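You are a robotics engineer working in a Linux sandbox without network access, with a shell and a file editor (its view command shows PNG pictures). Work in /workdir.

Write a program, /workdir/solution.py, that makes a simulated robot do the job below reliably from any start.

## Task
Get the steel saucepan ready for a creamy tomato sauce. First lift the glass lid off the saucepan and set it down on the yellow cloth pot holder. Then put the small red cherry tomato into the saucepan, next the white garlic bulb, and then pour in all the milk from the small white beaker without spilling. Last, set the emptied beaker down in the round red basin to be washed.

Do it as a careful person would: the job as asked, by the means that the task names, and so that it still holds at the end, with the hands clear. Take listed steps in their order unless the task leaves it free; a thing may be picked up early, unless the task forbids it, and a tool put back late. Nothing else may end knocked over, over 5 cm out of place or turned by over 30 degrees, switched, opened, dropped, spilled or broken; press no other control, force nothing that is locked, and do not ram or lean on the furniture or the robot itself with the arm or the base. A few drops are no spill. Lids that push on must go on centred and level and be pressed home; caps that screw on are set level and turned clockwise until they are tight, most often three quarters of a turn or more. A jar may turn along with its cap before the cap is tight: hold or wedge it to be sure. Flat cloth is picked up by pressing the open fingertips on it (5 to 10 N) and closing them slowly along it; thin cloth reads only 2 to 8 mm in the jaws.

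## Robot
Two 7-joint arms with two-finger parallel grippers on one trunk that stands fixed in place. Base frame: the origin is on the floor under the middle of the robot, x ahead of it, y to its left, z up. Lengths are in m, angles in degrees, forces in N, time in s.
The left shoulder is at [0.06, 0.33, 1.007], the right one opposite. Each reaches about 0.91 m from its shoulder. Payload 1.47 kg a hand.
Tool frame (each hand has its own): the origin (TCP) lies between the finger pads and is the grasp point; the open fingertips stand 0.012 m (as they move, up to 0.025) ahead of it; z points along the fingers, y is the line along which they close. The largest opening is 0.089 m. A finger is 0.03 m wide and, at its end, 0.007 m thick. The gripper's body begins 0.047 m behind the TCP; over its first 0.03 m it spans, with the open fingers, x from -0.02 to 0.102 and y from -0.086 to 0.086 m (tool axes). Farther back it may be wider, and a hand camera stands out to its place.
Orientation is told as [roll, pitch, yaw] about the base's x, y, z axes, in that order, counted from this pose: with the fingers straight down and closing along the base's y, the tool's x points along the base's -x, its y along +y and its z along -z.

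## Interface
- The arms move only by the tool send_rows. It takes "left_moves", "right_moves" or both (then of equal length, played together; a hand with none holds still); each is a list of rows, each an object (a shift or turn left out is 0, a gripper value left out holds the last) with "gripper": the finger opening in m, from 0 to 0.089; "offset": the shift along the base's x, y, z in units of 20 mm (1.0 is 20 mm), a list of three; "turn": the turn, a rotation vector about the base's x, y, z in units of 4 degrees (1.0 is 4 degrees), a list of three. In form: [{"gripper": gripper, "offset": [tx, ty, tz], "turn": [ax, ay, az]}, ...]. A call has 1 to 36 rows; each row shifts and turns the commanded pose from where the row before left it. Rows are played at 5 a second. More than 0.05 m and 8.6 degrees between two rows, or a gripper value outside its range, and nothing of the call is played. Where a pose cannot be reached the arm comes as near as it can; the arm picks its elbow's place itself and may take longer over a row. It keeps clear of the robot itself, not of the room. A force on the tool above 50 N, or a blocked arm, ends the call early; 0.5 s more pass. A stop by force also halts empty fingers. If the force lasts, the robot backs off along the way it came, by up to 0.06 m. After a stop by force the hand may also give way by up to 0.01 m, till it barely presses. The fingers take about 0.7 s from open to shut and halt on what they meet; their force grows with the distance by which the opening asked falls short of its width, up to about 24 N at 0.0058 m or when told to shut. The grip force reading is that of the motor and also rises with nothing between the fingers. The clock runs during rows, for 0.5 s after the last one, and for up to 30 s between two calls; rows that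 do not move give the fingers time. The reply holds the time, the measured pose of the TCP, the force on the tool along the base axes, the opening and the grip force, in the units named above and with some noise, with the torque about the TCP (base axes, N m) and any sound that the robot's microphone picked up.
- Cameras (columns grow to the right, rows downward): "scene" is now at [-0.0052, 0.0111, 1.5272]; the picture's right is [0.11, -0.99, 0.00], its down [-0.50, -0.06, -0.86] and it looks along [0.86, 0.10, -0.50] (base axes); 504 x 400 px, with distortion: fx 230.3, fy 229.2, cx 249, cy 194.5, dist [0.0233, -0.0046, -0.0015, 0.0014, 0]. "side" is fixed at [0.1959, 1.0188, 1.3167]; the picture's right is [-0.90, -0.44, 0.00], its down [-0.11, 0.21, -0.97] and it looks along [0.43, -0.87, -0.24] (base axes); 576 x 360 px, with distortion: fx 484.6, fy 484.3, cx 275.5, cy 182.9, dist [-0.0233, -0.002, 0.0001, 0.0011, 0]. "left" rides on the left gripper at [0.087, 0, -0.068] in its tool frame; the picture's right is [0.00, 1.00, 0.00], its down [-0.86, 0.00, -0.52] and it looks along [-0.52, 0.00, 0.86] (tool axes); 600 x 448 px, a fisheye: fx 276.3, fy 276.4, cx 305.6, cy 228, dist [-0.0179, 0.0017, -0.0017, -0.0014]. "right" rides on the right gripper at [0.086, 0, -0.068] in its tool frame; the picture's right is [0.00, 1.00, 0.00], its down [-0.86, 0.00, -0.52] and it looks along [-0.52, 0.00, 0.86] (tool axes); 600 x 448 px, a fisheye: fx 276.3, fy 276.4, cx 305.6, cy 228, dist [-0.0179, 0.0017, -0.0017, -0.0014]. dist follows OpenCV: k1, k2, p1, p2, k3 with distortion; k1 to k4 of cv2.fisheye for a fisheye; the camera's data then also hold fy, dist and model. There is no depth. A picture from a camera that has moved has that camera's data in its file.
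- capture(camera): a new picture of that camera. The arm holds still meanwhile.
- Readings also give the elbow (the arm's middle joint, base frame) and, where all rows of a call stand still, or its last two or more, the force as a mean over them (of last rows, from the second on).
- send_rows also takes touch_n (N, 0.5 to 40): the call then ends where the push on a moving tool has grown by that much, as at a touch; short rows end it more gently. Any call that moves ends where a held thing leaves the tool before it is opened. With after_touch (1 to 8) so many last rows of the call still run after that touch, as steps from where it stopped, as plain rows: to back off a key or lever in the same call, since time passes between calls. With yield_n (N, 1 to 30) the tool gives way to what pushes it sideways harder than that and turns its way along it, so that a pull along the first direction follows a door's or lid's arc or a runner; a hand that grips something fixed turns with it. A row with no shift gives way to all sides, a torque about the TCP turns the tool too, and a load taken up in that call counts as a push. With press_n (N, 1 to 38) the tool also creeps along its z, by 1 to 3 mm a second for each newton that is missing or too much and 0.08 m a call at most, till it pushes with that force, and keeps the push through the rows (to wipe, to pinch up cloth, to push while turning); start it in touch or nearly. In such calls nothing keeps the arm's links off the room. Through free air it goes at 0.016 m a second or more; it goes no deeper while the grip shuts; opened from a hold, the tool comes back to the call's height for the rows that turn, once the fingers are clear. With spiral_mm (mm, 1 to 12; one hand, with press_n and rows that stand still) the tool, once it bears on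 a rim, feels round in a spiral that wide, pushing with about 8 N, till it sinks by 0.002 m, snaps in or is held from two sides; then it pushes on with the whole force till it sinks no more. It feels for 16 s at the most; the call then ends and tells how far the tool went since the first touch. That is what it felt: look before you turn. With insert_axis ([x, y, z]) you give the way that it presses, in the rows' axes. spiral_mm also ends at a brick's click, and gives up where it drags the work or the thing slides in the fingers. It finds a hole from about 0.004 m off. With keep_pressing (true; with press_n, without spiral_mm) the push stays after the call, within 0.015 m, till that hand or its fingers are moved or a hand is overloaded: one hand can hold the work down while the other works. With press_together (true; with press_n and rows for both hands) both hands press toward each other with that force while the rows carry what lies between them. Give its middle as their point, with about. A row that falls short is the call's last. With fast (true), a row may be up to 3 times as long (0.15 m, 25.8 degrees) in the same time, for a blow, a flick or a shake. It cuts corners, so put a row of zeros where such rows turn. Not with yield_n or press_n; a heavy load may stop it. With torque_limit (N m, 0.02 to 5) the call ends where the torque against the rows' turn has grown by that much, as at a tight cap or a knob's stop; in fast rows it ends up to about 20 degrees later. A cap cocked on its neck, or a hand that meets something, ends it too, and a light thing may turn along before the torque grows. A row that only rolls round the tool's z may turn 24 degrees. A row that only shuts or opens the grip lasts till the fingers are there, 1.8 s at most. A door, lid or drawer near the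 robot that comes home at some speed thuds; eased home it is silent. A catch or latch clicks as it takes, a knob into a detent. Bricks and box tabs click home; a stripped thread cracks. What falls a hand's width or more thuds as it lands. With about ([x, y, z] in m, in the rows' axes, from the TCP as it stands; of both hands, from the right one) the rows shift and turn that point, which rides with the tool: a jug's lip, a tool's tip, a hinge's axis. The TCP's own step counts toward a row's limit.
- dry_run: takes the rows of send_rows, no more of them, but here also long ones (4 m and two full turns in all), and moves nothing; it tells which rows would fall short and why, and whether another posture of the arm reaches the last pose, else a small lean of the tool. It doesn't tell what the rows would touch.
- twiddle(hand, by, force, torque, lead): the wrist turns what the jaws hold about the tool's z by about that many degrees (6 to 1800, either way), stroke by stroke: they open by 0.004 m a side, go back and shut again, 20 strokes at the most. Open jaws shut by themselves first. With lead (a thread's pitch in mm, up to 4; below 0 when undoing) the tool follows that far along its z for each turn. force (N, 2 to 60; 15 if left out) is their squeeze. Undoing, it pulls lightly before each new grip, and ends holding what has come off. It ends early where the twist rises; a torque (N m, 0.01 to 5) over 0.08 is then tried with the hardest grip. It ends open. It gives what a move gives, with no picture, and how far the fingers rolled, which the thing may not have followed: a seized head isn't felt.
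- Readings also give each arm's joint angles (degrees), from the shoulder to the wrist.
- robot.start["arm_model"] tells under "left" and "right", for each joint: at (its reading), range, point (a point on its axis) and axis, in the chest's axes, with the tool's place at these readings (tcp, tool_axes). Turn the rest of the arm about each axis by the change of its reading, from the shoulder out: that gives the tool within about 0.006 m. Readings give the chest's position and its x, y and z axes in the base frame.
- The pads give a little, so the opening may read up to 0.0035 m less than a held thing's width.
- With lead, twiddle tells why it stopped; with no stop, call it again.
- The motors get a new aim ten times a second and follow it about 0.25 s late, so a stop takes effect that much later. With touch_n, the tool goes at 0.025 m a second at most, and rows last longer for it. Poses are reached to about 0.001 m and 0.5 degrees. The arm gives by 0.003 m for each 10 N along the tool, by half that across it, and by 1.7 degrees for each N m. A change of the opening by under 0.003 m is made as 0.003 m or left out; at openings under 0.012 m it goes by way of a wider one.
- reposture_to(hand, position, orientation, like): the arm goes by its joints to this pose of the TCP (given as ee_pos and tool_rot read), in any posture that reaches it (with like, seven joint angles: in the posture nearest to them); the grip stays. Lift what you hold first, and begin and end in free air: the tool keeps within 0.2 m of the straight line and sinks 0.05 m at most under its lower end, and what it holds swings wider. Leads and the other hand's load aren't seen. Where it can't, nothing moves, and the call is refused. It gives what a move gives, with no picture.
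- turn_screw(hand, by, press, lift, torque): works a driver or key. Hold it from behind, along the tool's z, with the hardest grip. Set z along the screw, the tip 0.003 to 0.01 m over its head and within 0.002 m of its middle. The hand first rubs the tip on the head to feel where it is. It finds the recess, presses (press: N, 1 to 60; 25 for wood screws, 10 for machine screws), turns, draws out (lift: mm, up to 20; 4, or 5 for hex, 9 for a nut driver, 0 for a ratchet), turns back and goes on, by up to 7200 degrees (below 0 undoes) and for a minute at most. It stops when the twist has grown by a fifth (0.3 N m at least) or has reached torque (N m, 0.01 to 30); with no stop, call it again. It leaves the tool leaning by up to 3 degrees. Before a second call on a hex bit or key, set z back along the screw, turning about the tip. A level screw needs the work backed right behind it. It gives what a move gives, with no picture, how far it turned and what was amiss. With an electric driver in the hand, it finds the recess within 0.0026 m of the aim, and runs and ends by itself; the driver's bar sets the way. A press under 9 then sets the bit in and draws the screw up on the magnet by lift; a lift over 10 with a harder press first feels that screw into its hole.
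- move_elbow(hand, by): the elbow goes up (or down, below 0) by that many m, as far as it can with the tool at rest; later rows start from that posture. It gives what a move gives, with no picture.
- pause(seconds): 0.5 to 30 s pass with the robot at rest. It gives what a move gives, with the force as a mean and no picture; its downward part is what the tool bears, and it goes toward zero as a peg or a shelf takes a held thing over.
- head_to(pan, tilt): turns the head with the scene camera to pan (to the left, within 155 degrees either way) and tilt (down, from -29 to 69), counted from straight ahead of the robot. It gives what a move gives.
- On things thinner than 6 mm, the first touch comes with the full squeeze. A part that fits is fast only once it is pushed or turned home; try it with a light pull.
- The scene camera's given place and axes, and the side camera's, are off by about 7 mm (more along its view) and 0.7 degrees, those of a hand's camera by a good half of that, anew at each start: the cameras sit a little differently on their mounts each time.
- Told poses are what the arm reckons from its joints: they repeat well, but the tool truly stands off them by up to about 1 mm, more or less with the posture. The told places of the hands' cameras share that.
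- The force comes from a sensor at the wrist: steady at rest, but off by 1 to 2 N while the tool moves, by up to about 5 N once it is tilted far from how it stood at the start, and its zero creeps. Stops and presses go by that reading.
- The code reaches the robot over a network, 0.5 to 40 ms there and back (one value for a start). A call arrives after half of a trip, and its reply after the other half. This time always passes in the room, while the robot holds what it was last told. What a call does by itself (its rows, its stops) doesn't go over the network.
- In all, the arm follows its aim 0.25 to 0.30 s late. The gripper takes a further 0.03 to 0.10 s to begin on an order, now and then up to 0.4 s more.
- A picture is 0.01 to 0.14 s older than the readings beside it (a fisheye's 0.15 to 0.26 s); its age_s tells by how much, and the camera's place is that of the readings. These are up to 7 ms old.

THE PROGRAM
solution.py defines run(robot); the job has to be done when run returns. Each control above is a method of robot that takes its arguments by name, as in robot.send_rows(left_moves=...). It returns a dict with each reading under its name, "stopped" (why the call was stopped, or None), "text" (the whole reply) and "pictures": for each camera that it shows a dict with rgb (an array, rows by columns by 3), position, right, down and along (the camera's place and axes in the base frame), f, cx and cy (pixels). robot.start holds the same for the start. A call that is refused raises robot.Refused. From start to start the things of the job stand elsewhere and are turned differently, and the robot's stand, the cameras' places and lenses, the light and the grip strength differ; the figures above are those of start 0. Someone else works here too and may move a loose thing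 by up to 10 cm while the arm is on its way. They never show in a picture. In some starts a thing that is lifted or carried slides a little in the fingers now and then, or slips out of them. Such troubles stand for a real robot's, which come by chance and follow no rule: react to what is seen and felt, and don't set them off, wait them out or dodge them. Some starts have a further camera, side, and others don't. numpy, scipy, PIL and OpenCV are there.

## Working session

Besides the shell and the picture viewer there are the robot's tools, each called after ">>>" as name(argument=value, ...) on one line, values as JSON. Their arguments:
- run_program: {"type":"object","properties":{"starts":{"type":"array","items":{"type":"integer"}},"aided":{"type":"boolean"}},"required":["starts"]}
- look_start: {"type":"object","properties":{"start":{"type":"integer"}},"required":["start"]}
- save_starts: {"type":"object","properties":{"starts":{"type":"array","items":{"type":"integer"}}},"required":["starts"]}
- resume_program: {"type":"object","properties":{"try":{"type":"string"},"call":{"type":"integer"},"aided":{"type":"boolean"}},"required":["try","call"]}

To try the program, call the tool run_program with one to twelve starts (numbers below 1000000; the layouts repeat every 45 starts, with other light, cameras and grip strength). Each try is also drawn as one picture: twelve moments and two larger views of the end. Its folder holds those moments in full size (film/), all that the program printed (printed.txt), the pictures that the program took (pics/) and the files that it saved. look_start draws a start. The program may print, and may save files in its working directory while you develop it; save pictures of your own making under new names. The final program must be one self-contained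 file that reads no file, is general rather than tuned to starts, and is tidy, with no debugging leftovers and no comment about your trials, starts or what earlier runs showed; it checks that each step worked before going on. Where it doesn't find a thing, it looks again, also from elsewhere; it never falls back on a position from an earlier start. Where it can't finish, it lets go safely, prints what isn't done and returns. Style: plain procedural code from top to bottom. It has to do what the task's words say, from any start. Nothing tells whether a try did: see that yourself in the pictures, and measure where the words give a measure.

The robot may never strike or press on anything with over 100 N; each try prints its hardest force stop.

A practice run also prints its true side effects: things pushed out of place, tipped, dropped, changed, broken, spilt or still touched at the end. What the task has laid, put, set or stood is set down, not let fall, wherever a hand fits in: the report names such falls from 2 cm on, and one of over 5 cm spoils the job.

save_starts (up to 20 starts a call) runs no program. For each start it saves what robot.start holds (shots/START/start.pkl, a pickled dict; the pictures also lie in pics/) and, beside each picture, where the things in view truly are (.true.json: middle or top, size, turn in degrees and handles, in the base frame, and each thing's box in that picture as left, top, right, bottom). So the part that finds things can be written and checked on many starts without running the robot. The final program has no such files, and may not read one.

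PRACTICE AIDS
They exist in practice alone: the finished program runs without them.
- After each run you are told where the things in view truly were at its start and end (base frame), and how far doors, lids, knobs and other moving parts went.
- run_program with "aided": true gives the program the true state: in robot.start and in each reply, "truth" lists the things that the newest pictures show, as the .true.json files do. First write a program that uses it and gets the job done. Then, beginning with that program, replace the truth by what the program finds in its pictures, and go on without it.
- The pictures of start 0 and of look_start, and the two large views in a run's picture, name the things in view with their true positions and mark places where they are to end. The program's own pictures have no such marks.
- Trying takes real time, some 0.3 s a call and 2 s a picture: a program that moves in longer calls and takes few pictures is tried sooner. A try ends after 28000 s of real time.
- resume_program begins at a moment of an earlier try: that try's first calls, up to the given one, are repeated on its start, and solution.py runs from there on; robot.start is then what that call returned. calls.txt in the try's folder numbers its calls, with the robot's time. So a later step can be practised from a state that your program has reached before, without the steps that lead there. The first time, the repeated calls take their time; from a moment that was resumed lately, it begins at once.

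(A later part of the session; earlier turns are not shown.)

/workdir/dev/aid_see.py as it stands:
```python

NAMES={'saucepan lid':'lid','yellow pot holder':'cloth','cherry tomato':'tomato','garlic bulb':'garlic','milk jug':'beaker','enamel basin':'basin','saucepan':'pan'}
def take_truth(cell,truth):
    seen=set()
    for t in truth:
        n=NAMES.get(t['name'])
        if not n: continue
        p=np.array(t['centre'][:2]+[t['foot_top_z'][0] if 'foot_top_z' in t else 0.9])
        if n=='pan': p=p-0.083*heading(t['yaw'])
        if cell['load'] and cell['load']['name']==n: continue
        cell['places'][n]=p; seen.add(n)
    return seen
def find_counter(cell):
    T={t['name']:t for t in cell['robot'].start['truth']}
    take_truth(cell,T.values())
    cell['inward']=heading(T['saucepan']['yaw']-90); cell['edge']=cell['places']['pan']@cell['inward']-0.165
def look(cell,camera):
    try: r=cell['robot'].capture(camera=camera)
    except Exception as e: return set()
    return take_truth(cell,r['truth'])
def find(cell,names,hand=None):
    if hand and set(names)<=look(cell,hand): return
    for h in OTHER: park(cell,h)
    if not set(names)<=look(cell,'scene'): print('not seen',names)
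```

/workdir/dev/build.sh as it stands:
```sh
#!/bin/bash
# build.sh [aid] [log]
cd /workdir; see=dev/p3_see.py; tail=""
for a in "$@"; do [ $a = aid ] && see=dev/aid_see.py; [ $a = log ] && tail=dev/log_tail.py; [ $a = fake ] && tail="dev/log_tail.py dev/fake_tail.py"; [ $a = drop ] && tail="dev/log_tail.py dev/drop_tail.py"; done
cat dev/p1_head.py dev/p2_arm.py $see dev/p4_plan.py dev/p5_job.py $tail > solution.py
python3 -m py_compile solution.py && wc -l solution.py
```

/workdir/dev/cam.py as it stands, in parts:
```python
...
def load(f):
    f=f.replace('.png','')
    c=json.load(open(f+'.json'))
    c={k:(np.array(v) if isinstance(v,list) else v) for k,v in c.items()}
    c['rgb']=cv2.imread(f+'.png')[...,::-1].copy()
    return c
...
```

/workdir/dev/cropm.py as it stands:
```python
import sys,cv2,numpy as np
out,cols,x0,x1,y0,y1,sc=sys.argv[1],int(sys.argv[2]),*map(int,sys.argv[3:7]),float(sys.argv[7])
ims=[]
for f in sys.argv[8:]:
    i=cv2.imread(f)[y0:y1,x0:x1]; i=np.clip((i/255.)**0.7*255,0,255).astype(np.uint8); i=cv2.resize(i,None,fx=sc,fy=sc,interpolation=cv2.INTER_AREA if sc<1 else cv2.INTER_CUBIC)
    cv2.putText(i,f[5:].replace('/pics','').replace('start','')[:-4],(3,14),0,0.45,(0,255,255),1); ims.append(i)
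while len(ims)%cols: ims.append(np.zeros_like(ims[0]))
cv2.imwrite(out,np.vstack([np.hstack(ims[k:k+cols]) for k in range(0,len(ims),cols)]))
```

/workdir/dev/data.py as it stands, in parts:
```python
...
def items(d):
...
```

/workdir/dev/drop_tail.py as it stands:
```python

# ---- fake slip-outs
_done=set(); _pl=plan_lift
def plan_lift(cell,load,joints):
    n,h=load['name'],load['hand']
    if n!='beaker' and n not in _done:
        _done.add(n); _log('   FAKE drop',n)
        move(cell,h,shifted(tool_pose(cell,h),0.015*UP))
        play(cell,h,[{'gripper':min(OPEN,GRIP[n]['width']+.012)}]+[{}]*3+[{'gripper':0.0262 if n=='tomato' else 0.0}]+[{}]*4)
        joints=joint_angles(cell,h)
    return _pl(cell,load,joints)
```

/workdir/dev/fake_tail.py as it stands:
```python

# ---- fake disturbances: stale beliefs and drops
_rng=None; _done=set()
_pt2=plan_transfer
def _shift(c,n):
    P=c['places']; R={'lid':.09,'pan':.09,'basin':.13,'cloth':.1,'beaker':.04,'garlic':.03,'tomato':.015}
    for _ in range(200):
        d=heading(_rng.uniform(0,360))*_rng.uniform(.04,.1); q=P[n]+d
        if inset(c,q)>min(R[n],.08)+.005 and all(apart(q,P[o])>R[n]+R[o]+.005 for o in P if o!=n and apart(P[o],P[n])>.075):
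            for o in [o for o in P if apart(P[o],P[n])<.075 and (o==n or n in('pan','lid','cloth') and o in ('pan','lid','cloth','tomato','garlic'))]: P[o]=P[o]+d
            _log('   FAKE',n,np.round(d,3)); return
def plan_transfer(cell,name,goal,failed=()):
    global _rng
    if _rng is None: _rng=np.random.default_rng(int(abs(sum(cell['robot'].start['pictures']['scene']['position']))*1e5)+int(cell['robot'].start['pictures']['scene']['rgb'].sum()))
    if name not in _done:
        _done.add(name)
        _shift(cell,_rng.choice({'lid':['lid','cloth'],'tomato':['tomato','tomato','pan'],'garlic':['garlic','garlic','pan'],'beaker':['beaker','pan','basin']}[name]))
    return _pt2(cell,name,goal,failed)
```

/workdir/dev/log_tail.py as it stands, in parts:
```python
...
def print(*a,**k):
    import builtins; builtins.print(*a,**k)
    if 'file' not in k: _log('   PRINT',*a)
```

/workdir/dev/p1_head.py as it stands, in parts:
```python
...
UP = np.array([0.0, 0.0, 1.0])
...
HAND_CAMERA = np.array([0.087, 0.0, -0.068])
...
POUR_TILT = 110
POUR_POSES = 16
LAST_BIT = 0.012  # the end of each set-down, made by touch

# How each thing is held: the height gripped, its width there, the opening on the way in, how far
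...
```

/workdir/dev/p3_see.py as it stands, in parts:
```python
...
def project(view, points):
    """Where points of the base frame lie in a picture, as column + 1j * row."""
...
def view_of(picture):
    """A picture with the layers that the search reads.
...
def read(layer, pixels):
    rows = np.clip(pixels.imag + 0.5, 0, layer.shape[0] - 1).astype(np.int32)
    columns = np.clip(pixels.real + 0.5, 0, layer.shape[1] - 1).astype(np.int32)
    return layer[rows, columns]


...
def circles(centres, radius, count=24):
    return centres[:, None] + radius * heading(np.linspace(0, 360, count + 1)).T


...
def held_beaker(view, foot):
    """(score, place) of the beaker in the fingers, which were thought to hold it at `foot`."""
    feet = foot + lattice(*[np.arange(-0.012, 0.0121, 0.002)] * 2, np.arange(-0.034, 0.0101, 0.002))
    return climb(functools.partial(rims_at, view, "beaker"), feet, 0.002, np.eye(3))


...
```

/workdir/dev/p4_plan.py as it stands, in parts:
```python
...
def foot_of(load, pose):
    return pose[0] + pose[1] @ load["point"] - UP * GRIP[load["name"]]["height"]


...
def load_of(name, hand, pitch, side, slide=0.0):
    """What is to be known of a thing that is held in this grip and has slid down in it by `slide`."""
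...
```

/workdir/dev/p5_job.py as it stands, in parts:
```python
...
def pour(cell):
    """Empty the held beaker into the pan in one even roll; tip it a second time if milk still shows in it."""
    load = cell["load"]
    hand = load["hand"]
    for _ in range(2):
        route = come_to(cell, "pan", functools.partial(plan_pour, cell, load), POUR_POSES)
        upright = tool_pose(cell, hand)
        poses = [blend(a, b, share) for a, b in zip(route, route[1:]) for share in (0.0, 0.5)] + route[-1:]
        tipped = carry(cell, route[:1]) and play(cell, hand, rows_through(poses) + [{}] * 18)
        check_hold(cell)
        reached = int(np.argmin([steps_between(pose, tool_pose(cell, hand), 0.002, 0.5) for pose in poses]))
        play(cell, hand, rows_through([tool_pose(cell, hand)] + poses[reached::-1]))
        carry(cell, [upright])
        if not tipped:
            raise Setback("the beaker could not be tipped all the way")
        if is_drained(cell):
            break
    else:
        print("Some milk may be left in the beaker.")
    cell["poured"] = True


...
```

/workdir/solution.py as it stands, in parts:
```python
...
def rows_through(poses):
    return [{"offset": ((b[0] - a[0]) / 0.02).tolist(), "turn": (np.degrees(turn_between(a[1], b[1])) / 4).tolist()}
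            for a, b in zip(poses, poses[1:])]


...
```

```bash
cd /workdir; fs=""; for d in runs/030_*; do fs="$fs $(ls $d/pics/*.png | grep -v 000_ | tail -3 | head -1)"; done; python3 dev/cropm.py /tmp/m1.png 4 60 540 90 448 1.0 $fs; cat runs/030_*/printed.txt
```

```text
Trying again: the beaker sits badly in the fingers.
```

View /tmp/m1.png

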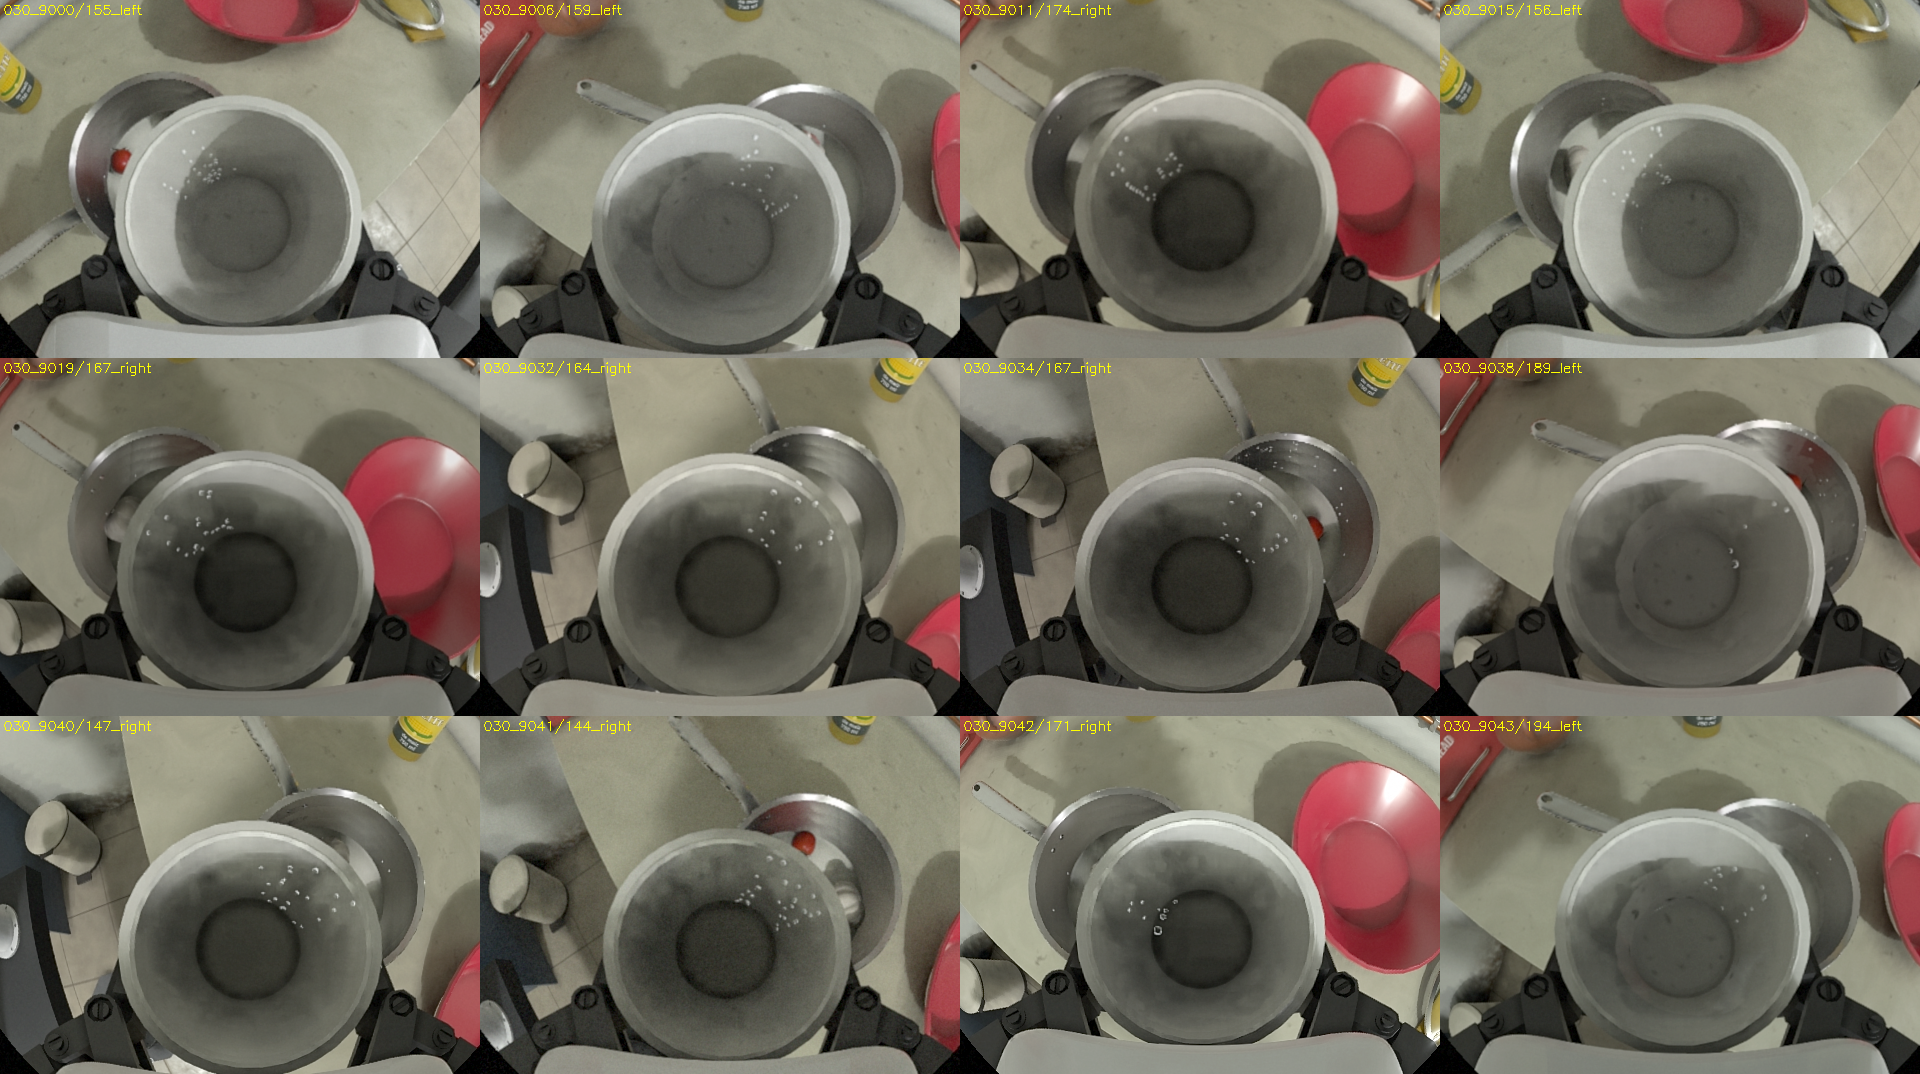

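```bash
cd /workdir && for d in runs/030_*; do echo "$d $(awk '{if(p&&$2-p>6.0&&$2-p<7.9&&$4=="send_rows"&&$2>230)printf "%d(%.1f) ",$1,$2-p; p=$2}' $d/calls.txt) :: $(tail -32 $d/calls.txt | awk '{printf "%s", substr($4,1,1)}')"; done; cat dev/lab.py | head -40; cat runs/030_start9000/pics/155_left.json
```

```text
runs/030_start9000 121(7.8) 123(6.7) 129(6.1)  :: scscscssssscscssssscscssspssscrr
runs/030_start9006 124(7.8) 126(6.8) 129(6.4)  :: scscscssssscscssssscscssspssscrr
runs/030_start9011 131(7.8) 133(6.7) 139(7.7) 141(6.7)  :: ssscscssssscscssssscscssspssscrr
runs/030_start9015 123(7.7) 125(6.8)  :: scscscssssscscssssscscssspssscrr
runs/030_start9019 124(7.8) 126(6.8) 132(7.8) 134(6.8)  :: ssscscssssscscssssscscssspssscrr
runs/030_start9032 95(6.6) 123(7.8) 125(6.8) 131(7.8) 133(6.8) 136(6.2) 139(6.1)  :: ssscscssssscscssssscscssspssscrr
runs/030_start9034 124(7.8) 126(6.8) 132(7.7) 134(6.7) 137(6.3)  :: ssscscssssscscssssscscssspssscrr
runs/030_start9038 127(6.4) 153(7.7) 155(6.7) 158(6.5) 161(6.1)  :: scscscssssscscssssscscssspssscrr
runs/030_start9040 107(6.7) 113(7.7) 115(6.8) 118(6.5) 121(6.1)  :: ssscscssssscscssssscscssspssscrr
runs/030_start9041 101(6.5) 104(7.7) 106(6.7) 112(7.7) 114(6.7) 117(7.1) 120(6.1)  :: sscscssssscscssssscscssspssscrrr
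runs/030_start9042 127(7.8) 129(6.8) 135(7.8) 137(6.8)  :: ssscscssssscscssssscscssspssscrr
runs/030_start9043 156(7.8) 158(6.8) 161(6.5) 164(6.1)  :: scscscssssscscssssscscssspssscrr
import sys,time; sys.path.insert(0,'/workdir/dev')
from data import *
exec(''.join(open('/workdir/dev/'+f).read() for f in ['p1_head.py','p2_arm.py','p3_see.py','p4_plan.py']))
sh=lambda f:f.replace('/workdir/runs/','').replace('/pics','')
CAL={}
def calib(its):
    """camera shift per (run,hand)"""
    f='/tmp/cal2.pkl'
    if not CAL and os.path.exists(f): CAL.update(pickle.load(open(f,'rb')))
    for i in its:
        k=(i['run'],i['camera'])
        if i['camera'] in OTHER and not i['held'] and CAL.get(k,(0.5,))[0]<.75 and i['file'] not in CAL:
            c=dict(now=i['now']); CAL[i['file']]=1
            CAL[k]=max(CAL.get(k,(0.5,np.zeros(3))),camera_error(view_of(load(i['file'])),tool_pose(c,i['camera']),width(c,i['camera'])),key=lambda p:p[0])
    pickle.dump(CAL,open(f,'wb'))
def getview(i,blank=True):
    c=dict(now=i['now']); h=i['camera']; pose=tool_pose(c,h); v=view_of(load(i['file']))
    v['position']=v['position']+pose[1]@CAL.get((i['run'],h),(0,np.zeros(3)))[1]
    if blank:
        blank_out_hand(v,pose,width(c,h))
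        if i['held'] and i['held']!='lid': blank_out_thing(v,i['held'],i['P'][i['held']])
    return v
def draw(im,v,pts,col):
    for z in project(v,np.array(pts)).ravel(): cv2.circle(im,(int(z.real+.5),int(z.imag+.5)),1,col,-1)
def hand_items(pat='/workdir/runs/0*'):
    its=[i for i in all_items(pat) if i['camera'] in OTHER and '007_' not in i['file']]; calib(its); return its
def crop(im,px,label,size=220,grow=1.5):
    c=px.mean(); h=int(max(50,np.abs(px-c).max()*grow)); k=size/2/h; M=np.float32([[k,0,size/2-c.real*k],[0,k,size/2-c.imag*k]])
    im=cv2.warpAffine(im,M,(size,size),flags=cv2.INTER_AREA)
    for j,l in enumerate(label.split('\n')): cv2.putText(im,l,(2,12+13*j),0,.4,(0,255,255),1)
    return im
def sheet(ims,f,cols=7):
    while len(ims)%cols: ims.append(ims[0]*0)
    cv2.imwrite(f,np.vstack([np.hstack(ims[k:k+cols]) for k in range(0,len(ims),cols)]))
{"position": [0.5781, 0.2404, 1.216], "right": [-0.5798, -0.8148, -0.0019], "down": [-0.7657, 0.5456, -0.3408], "along": [0.2786, -0.1962, -0.9401], "f": 276.3, "cx": 305.6, "cy": 228.0, "fy": 276.4, "dist": [-0.0179, 0.0017, -0.0017, -0.0014], "model": "fisheye", "age_s": 0.197}
```

```bash
cd /workdir && cat > dev/drained.py <<'E'
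import sys,glob,json,cv2,numpy as np
exec(''.join(open('/workdir/dev/'+f).read() for f in ['p1_head.py','p2_arm.py','p3_see.py','p4_plan.py']))
for d in sys.argv[1:]:
    o=[]
    for f in [f for f in sorted(glob.glob(d+'/pics/*.png')) if '000_' not in f][-7:-1]:
        p={k:(np.array(v) if isinstance(v,list) else v) for k,v in json.load(open(f[:-3]+'json')).items()}
        p['rgb']=cv2.imread(f)[...,::-1]; v=view_of(p)
        cam=np.array([p['right'],p['down'],p['along']]).T; tool=cam@np.array([[0,1,0],[-.856,0,-.517],[-.517,0,.856]])
        tcp=p['position']-tool@HAND_CAMERA; pitch=np.degrees(np.arcsin(-tool[2,2]))
        s,foot=held_beaker(v,foot_of(load_of('beaker','left',pitch,1),(tcp,tool)))
        if s<.5: continue
        b,r=(np.median(read(v['light'],project(v,circles(foot[None]+h*UP,ra)))) for ra,h in ((.012,.005),(.038,.085)))
        o.append('%s %.2f'%(f.split('/')[-1][:5],b-r))
    print(d[5:],' | '.join(o))
E
python3 dev/drained.py runs/018_* runs/030_*
```

```text
018_start4506 146_r -0.48 | 152_r -0.46 | 155_r -0.29 | 164_r -1.23 | 167_r -1.60
018_start4513 120_r -0.26 | 127_r -0.23 | 129_r -0.34 | 139_r -1.16 | 141_r -1.42
018_start4523 113_l -0.50 | 120_l -0.48 | 122_l -0.39 | 132_l -1.35 | 135_l -1.49
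018_start4524 114_l -0.47 | 120_l -0.50 | 123_l -0.24 | 133_l -1.14 | 135_l -1.64
018_start4526 115_l -0.10 | 122_l -0.17 | 125_l -0.35 | 135_l -1.16 | 137_l -1.72
018_start4528 113_l -0.51 | 120_l -0.49 | 122_l -0.36 | 132_l -1.33 | 135_l -1.48
018_start4530 137_l -0.48 | 144_l -0.45 | 146_l -0.29 | 156_l -1.05 | 159_l -1.58
018_start4531 144_l -0.48 | 151_l -0.48 | 153_l -0.23 | 163_l -1.10 | 166_l -1.70
018_start4532 141_r -0.49 | 147_r -0.49 | 149_r -0.49 | 159_r -1.48 | 162_r -1.68
018_start4534 142_r -0.26 | 149_r -0.31 | 151_r -0.25 | 161_r -1.15 | 163_r -1.33
018_start4535 143_l -0.50 | 150_l -0.50 | 152_l -0.49 | 162_l -1.32 | 164_l -1.45
018_start4537 149_r -0.38 | 155_r -0.36 | 158_r -0.38 | 167_r -1.17 | 170_r -1.48
030_start9000 138_l -0.50 | 145_l -0.50 | 147_l -0.50 | 155_l -0.99 | 157_l -1.61
030_start9006 142_l -0.47 | 149_l -0.47 | 151_l -0.45 | 159_l -0.97 | 161_l -1.43
030_start9011 155_r -0.49 | 158_r -0.27 | 165_r -0.62 | 167_r -0.62 | 174_r -1.10 | 176_r -1.73
030_start9015 140_l -0.50 | 147_l -0.48 | 149_l -0.46 | 156_l -0.99 | 159_l -1.55
030_start9019 148_r -0.49 | 150_r -0.31 | 158_r -0.45 | 160_r -0.49 | 167_r -1.21 | 169_r -1.68
030_start9032 146_r -0.33 | 148_r -0.32 | 155_r -0.59 | 157_r -0.57 | 164_r -1.08 | 167_r -1.41
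030_start9034 148_r -0.29 | 151_r -0.22 | 158_r -0.48 | 160_r -0.49 | 167_r -1.08 | 169_r -1.44
030_start9038 173_l -0.51 | 180_l -0.49 | 182_l -0.49 | 189_l -1.01 | 192_l -1.73
030_start9040 128_r -0.28 | 130_r -0.20 | 137_r -0.47 | 140_r -0.47 | 147_r -1.03 | 150_r -1.41
030_start9041 125_r -0.27 | 127_r -0.35 | 134_r -0.67 | 137_r -0.67 | 144_r -1.11 | 146_r -1.38
030_start9042 152_r -0.15 | 155_r -0.29 | 162_r -0.75 | 164_r -0.76 | 171_r -1.29 | 173_r -1.82
030_start9043 178_l -0.48 | 185_l -0.49 | 187_l -0.45 | 194_l -1.00 | 196_l -1.43
```

```bash
cd /workdir && python3 - <<'E'
def sub(f,a,b):
    s=open(f).read(); assert s.count(a)==1,(f,a); open(f,'w').write(s.replace(a,b))
sub('dev/p5_job.py','rows_through(poses) + [{}] * 18)','rows_through(poses) + [{}] * DRAINING_ROWS)')
sub('dev/p1_head.py','POUR_POSES = 16\n','POUR_POSES = 16\nDRAINING_ROWS = 55  # how long the tipped beaker is held for the film of milk to run off\n')
E
dev/build.sh; awk 'length>120' solution.py; ls runs/030_start9043/pics/*.png | tail -18 | head -12 > /tmp/l; python3 dev/cropm.py /tmp/m1.png 4 60 540 90 448 1.0 $(cat /tmp/l)
```

```text
1207 solution.py
```

View /tmp/m1.png

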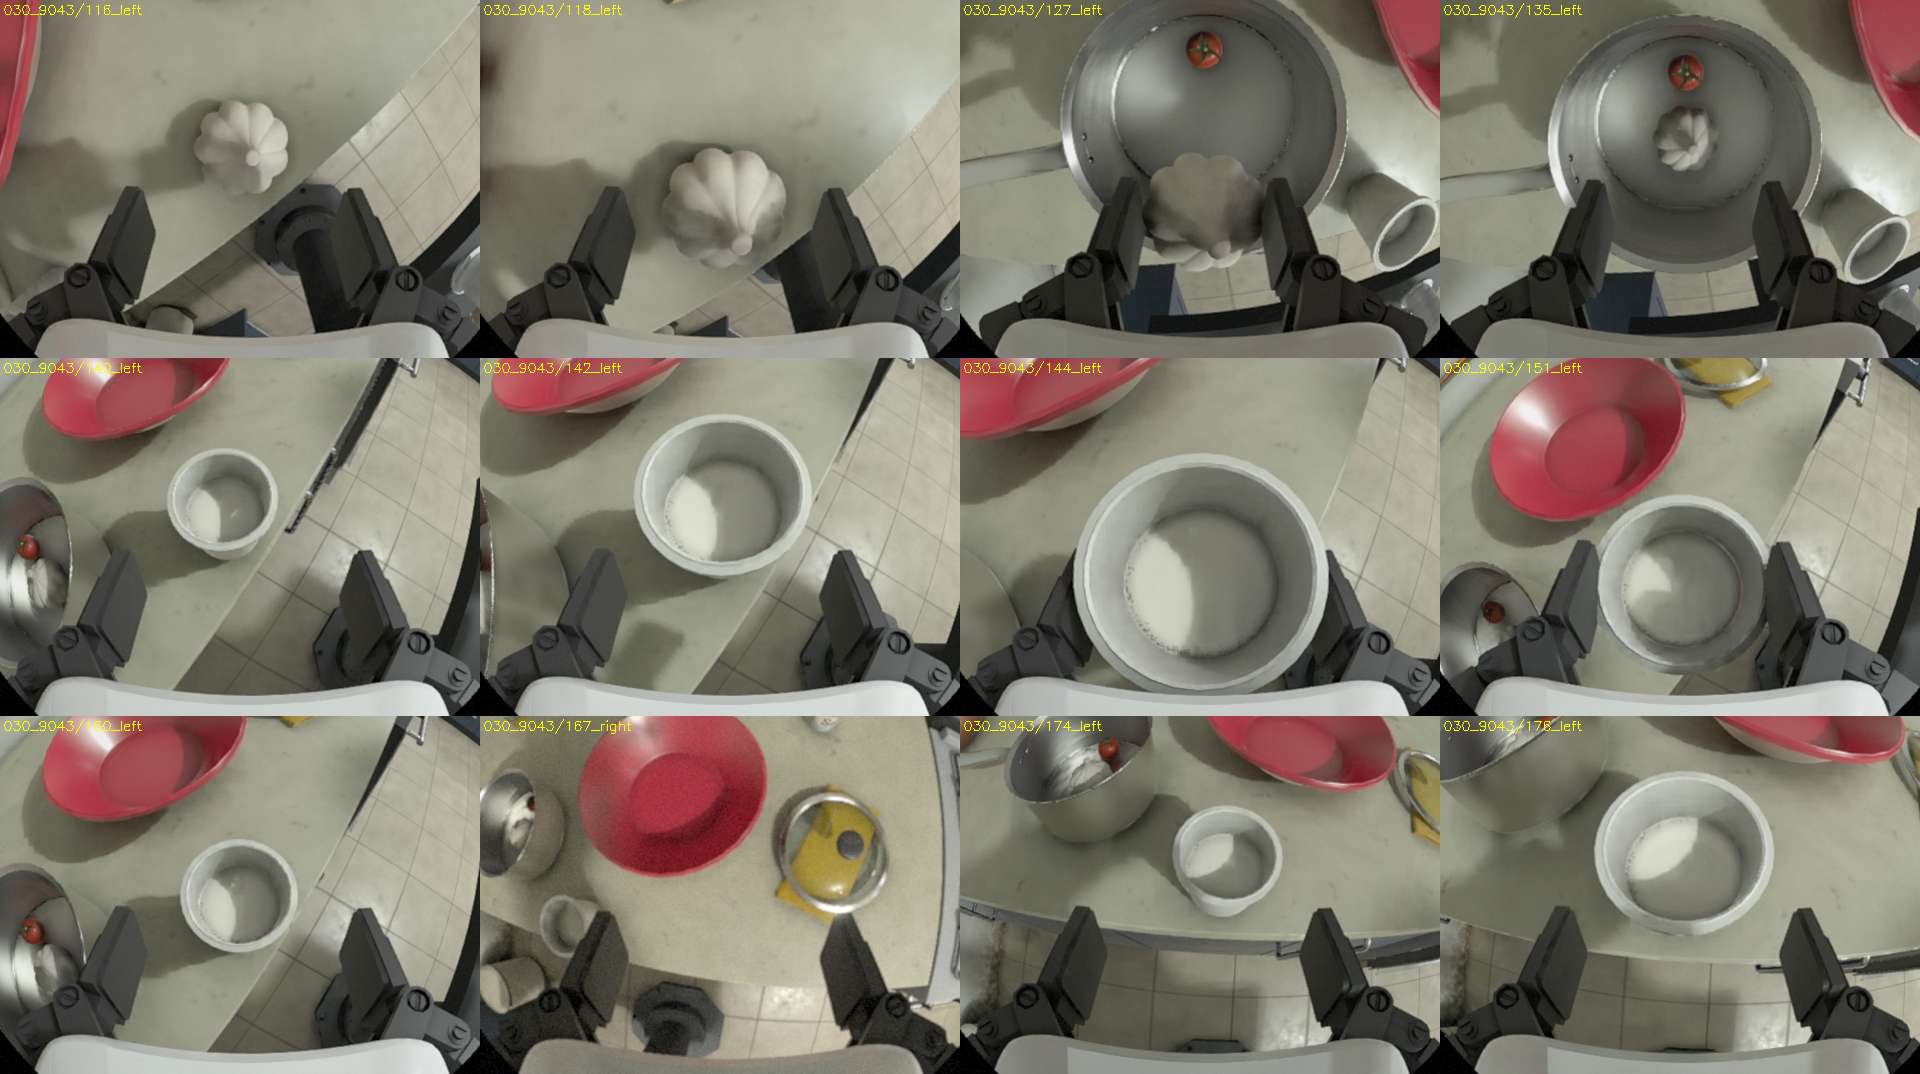

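```bash
cd /workdir && dev/build.sh && cp solution.py dev/final_v3.py
```

```text
1207 solution.py
```

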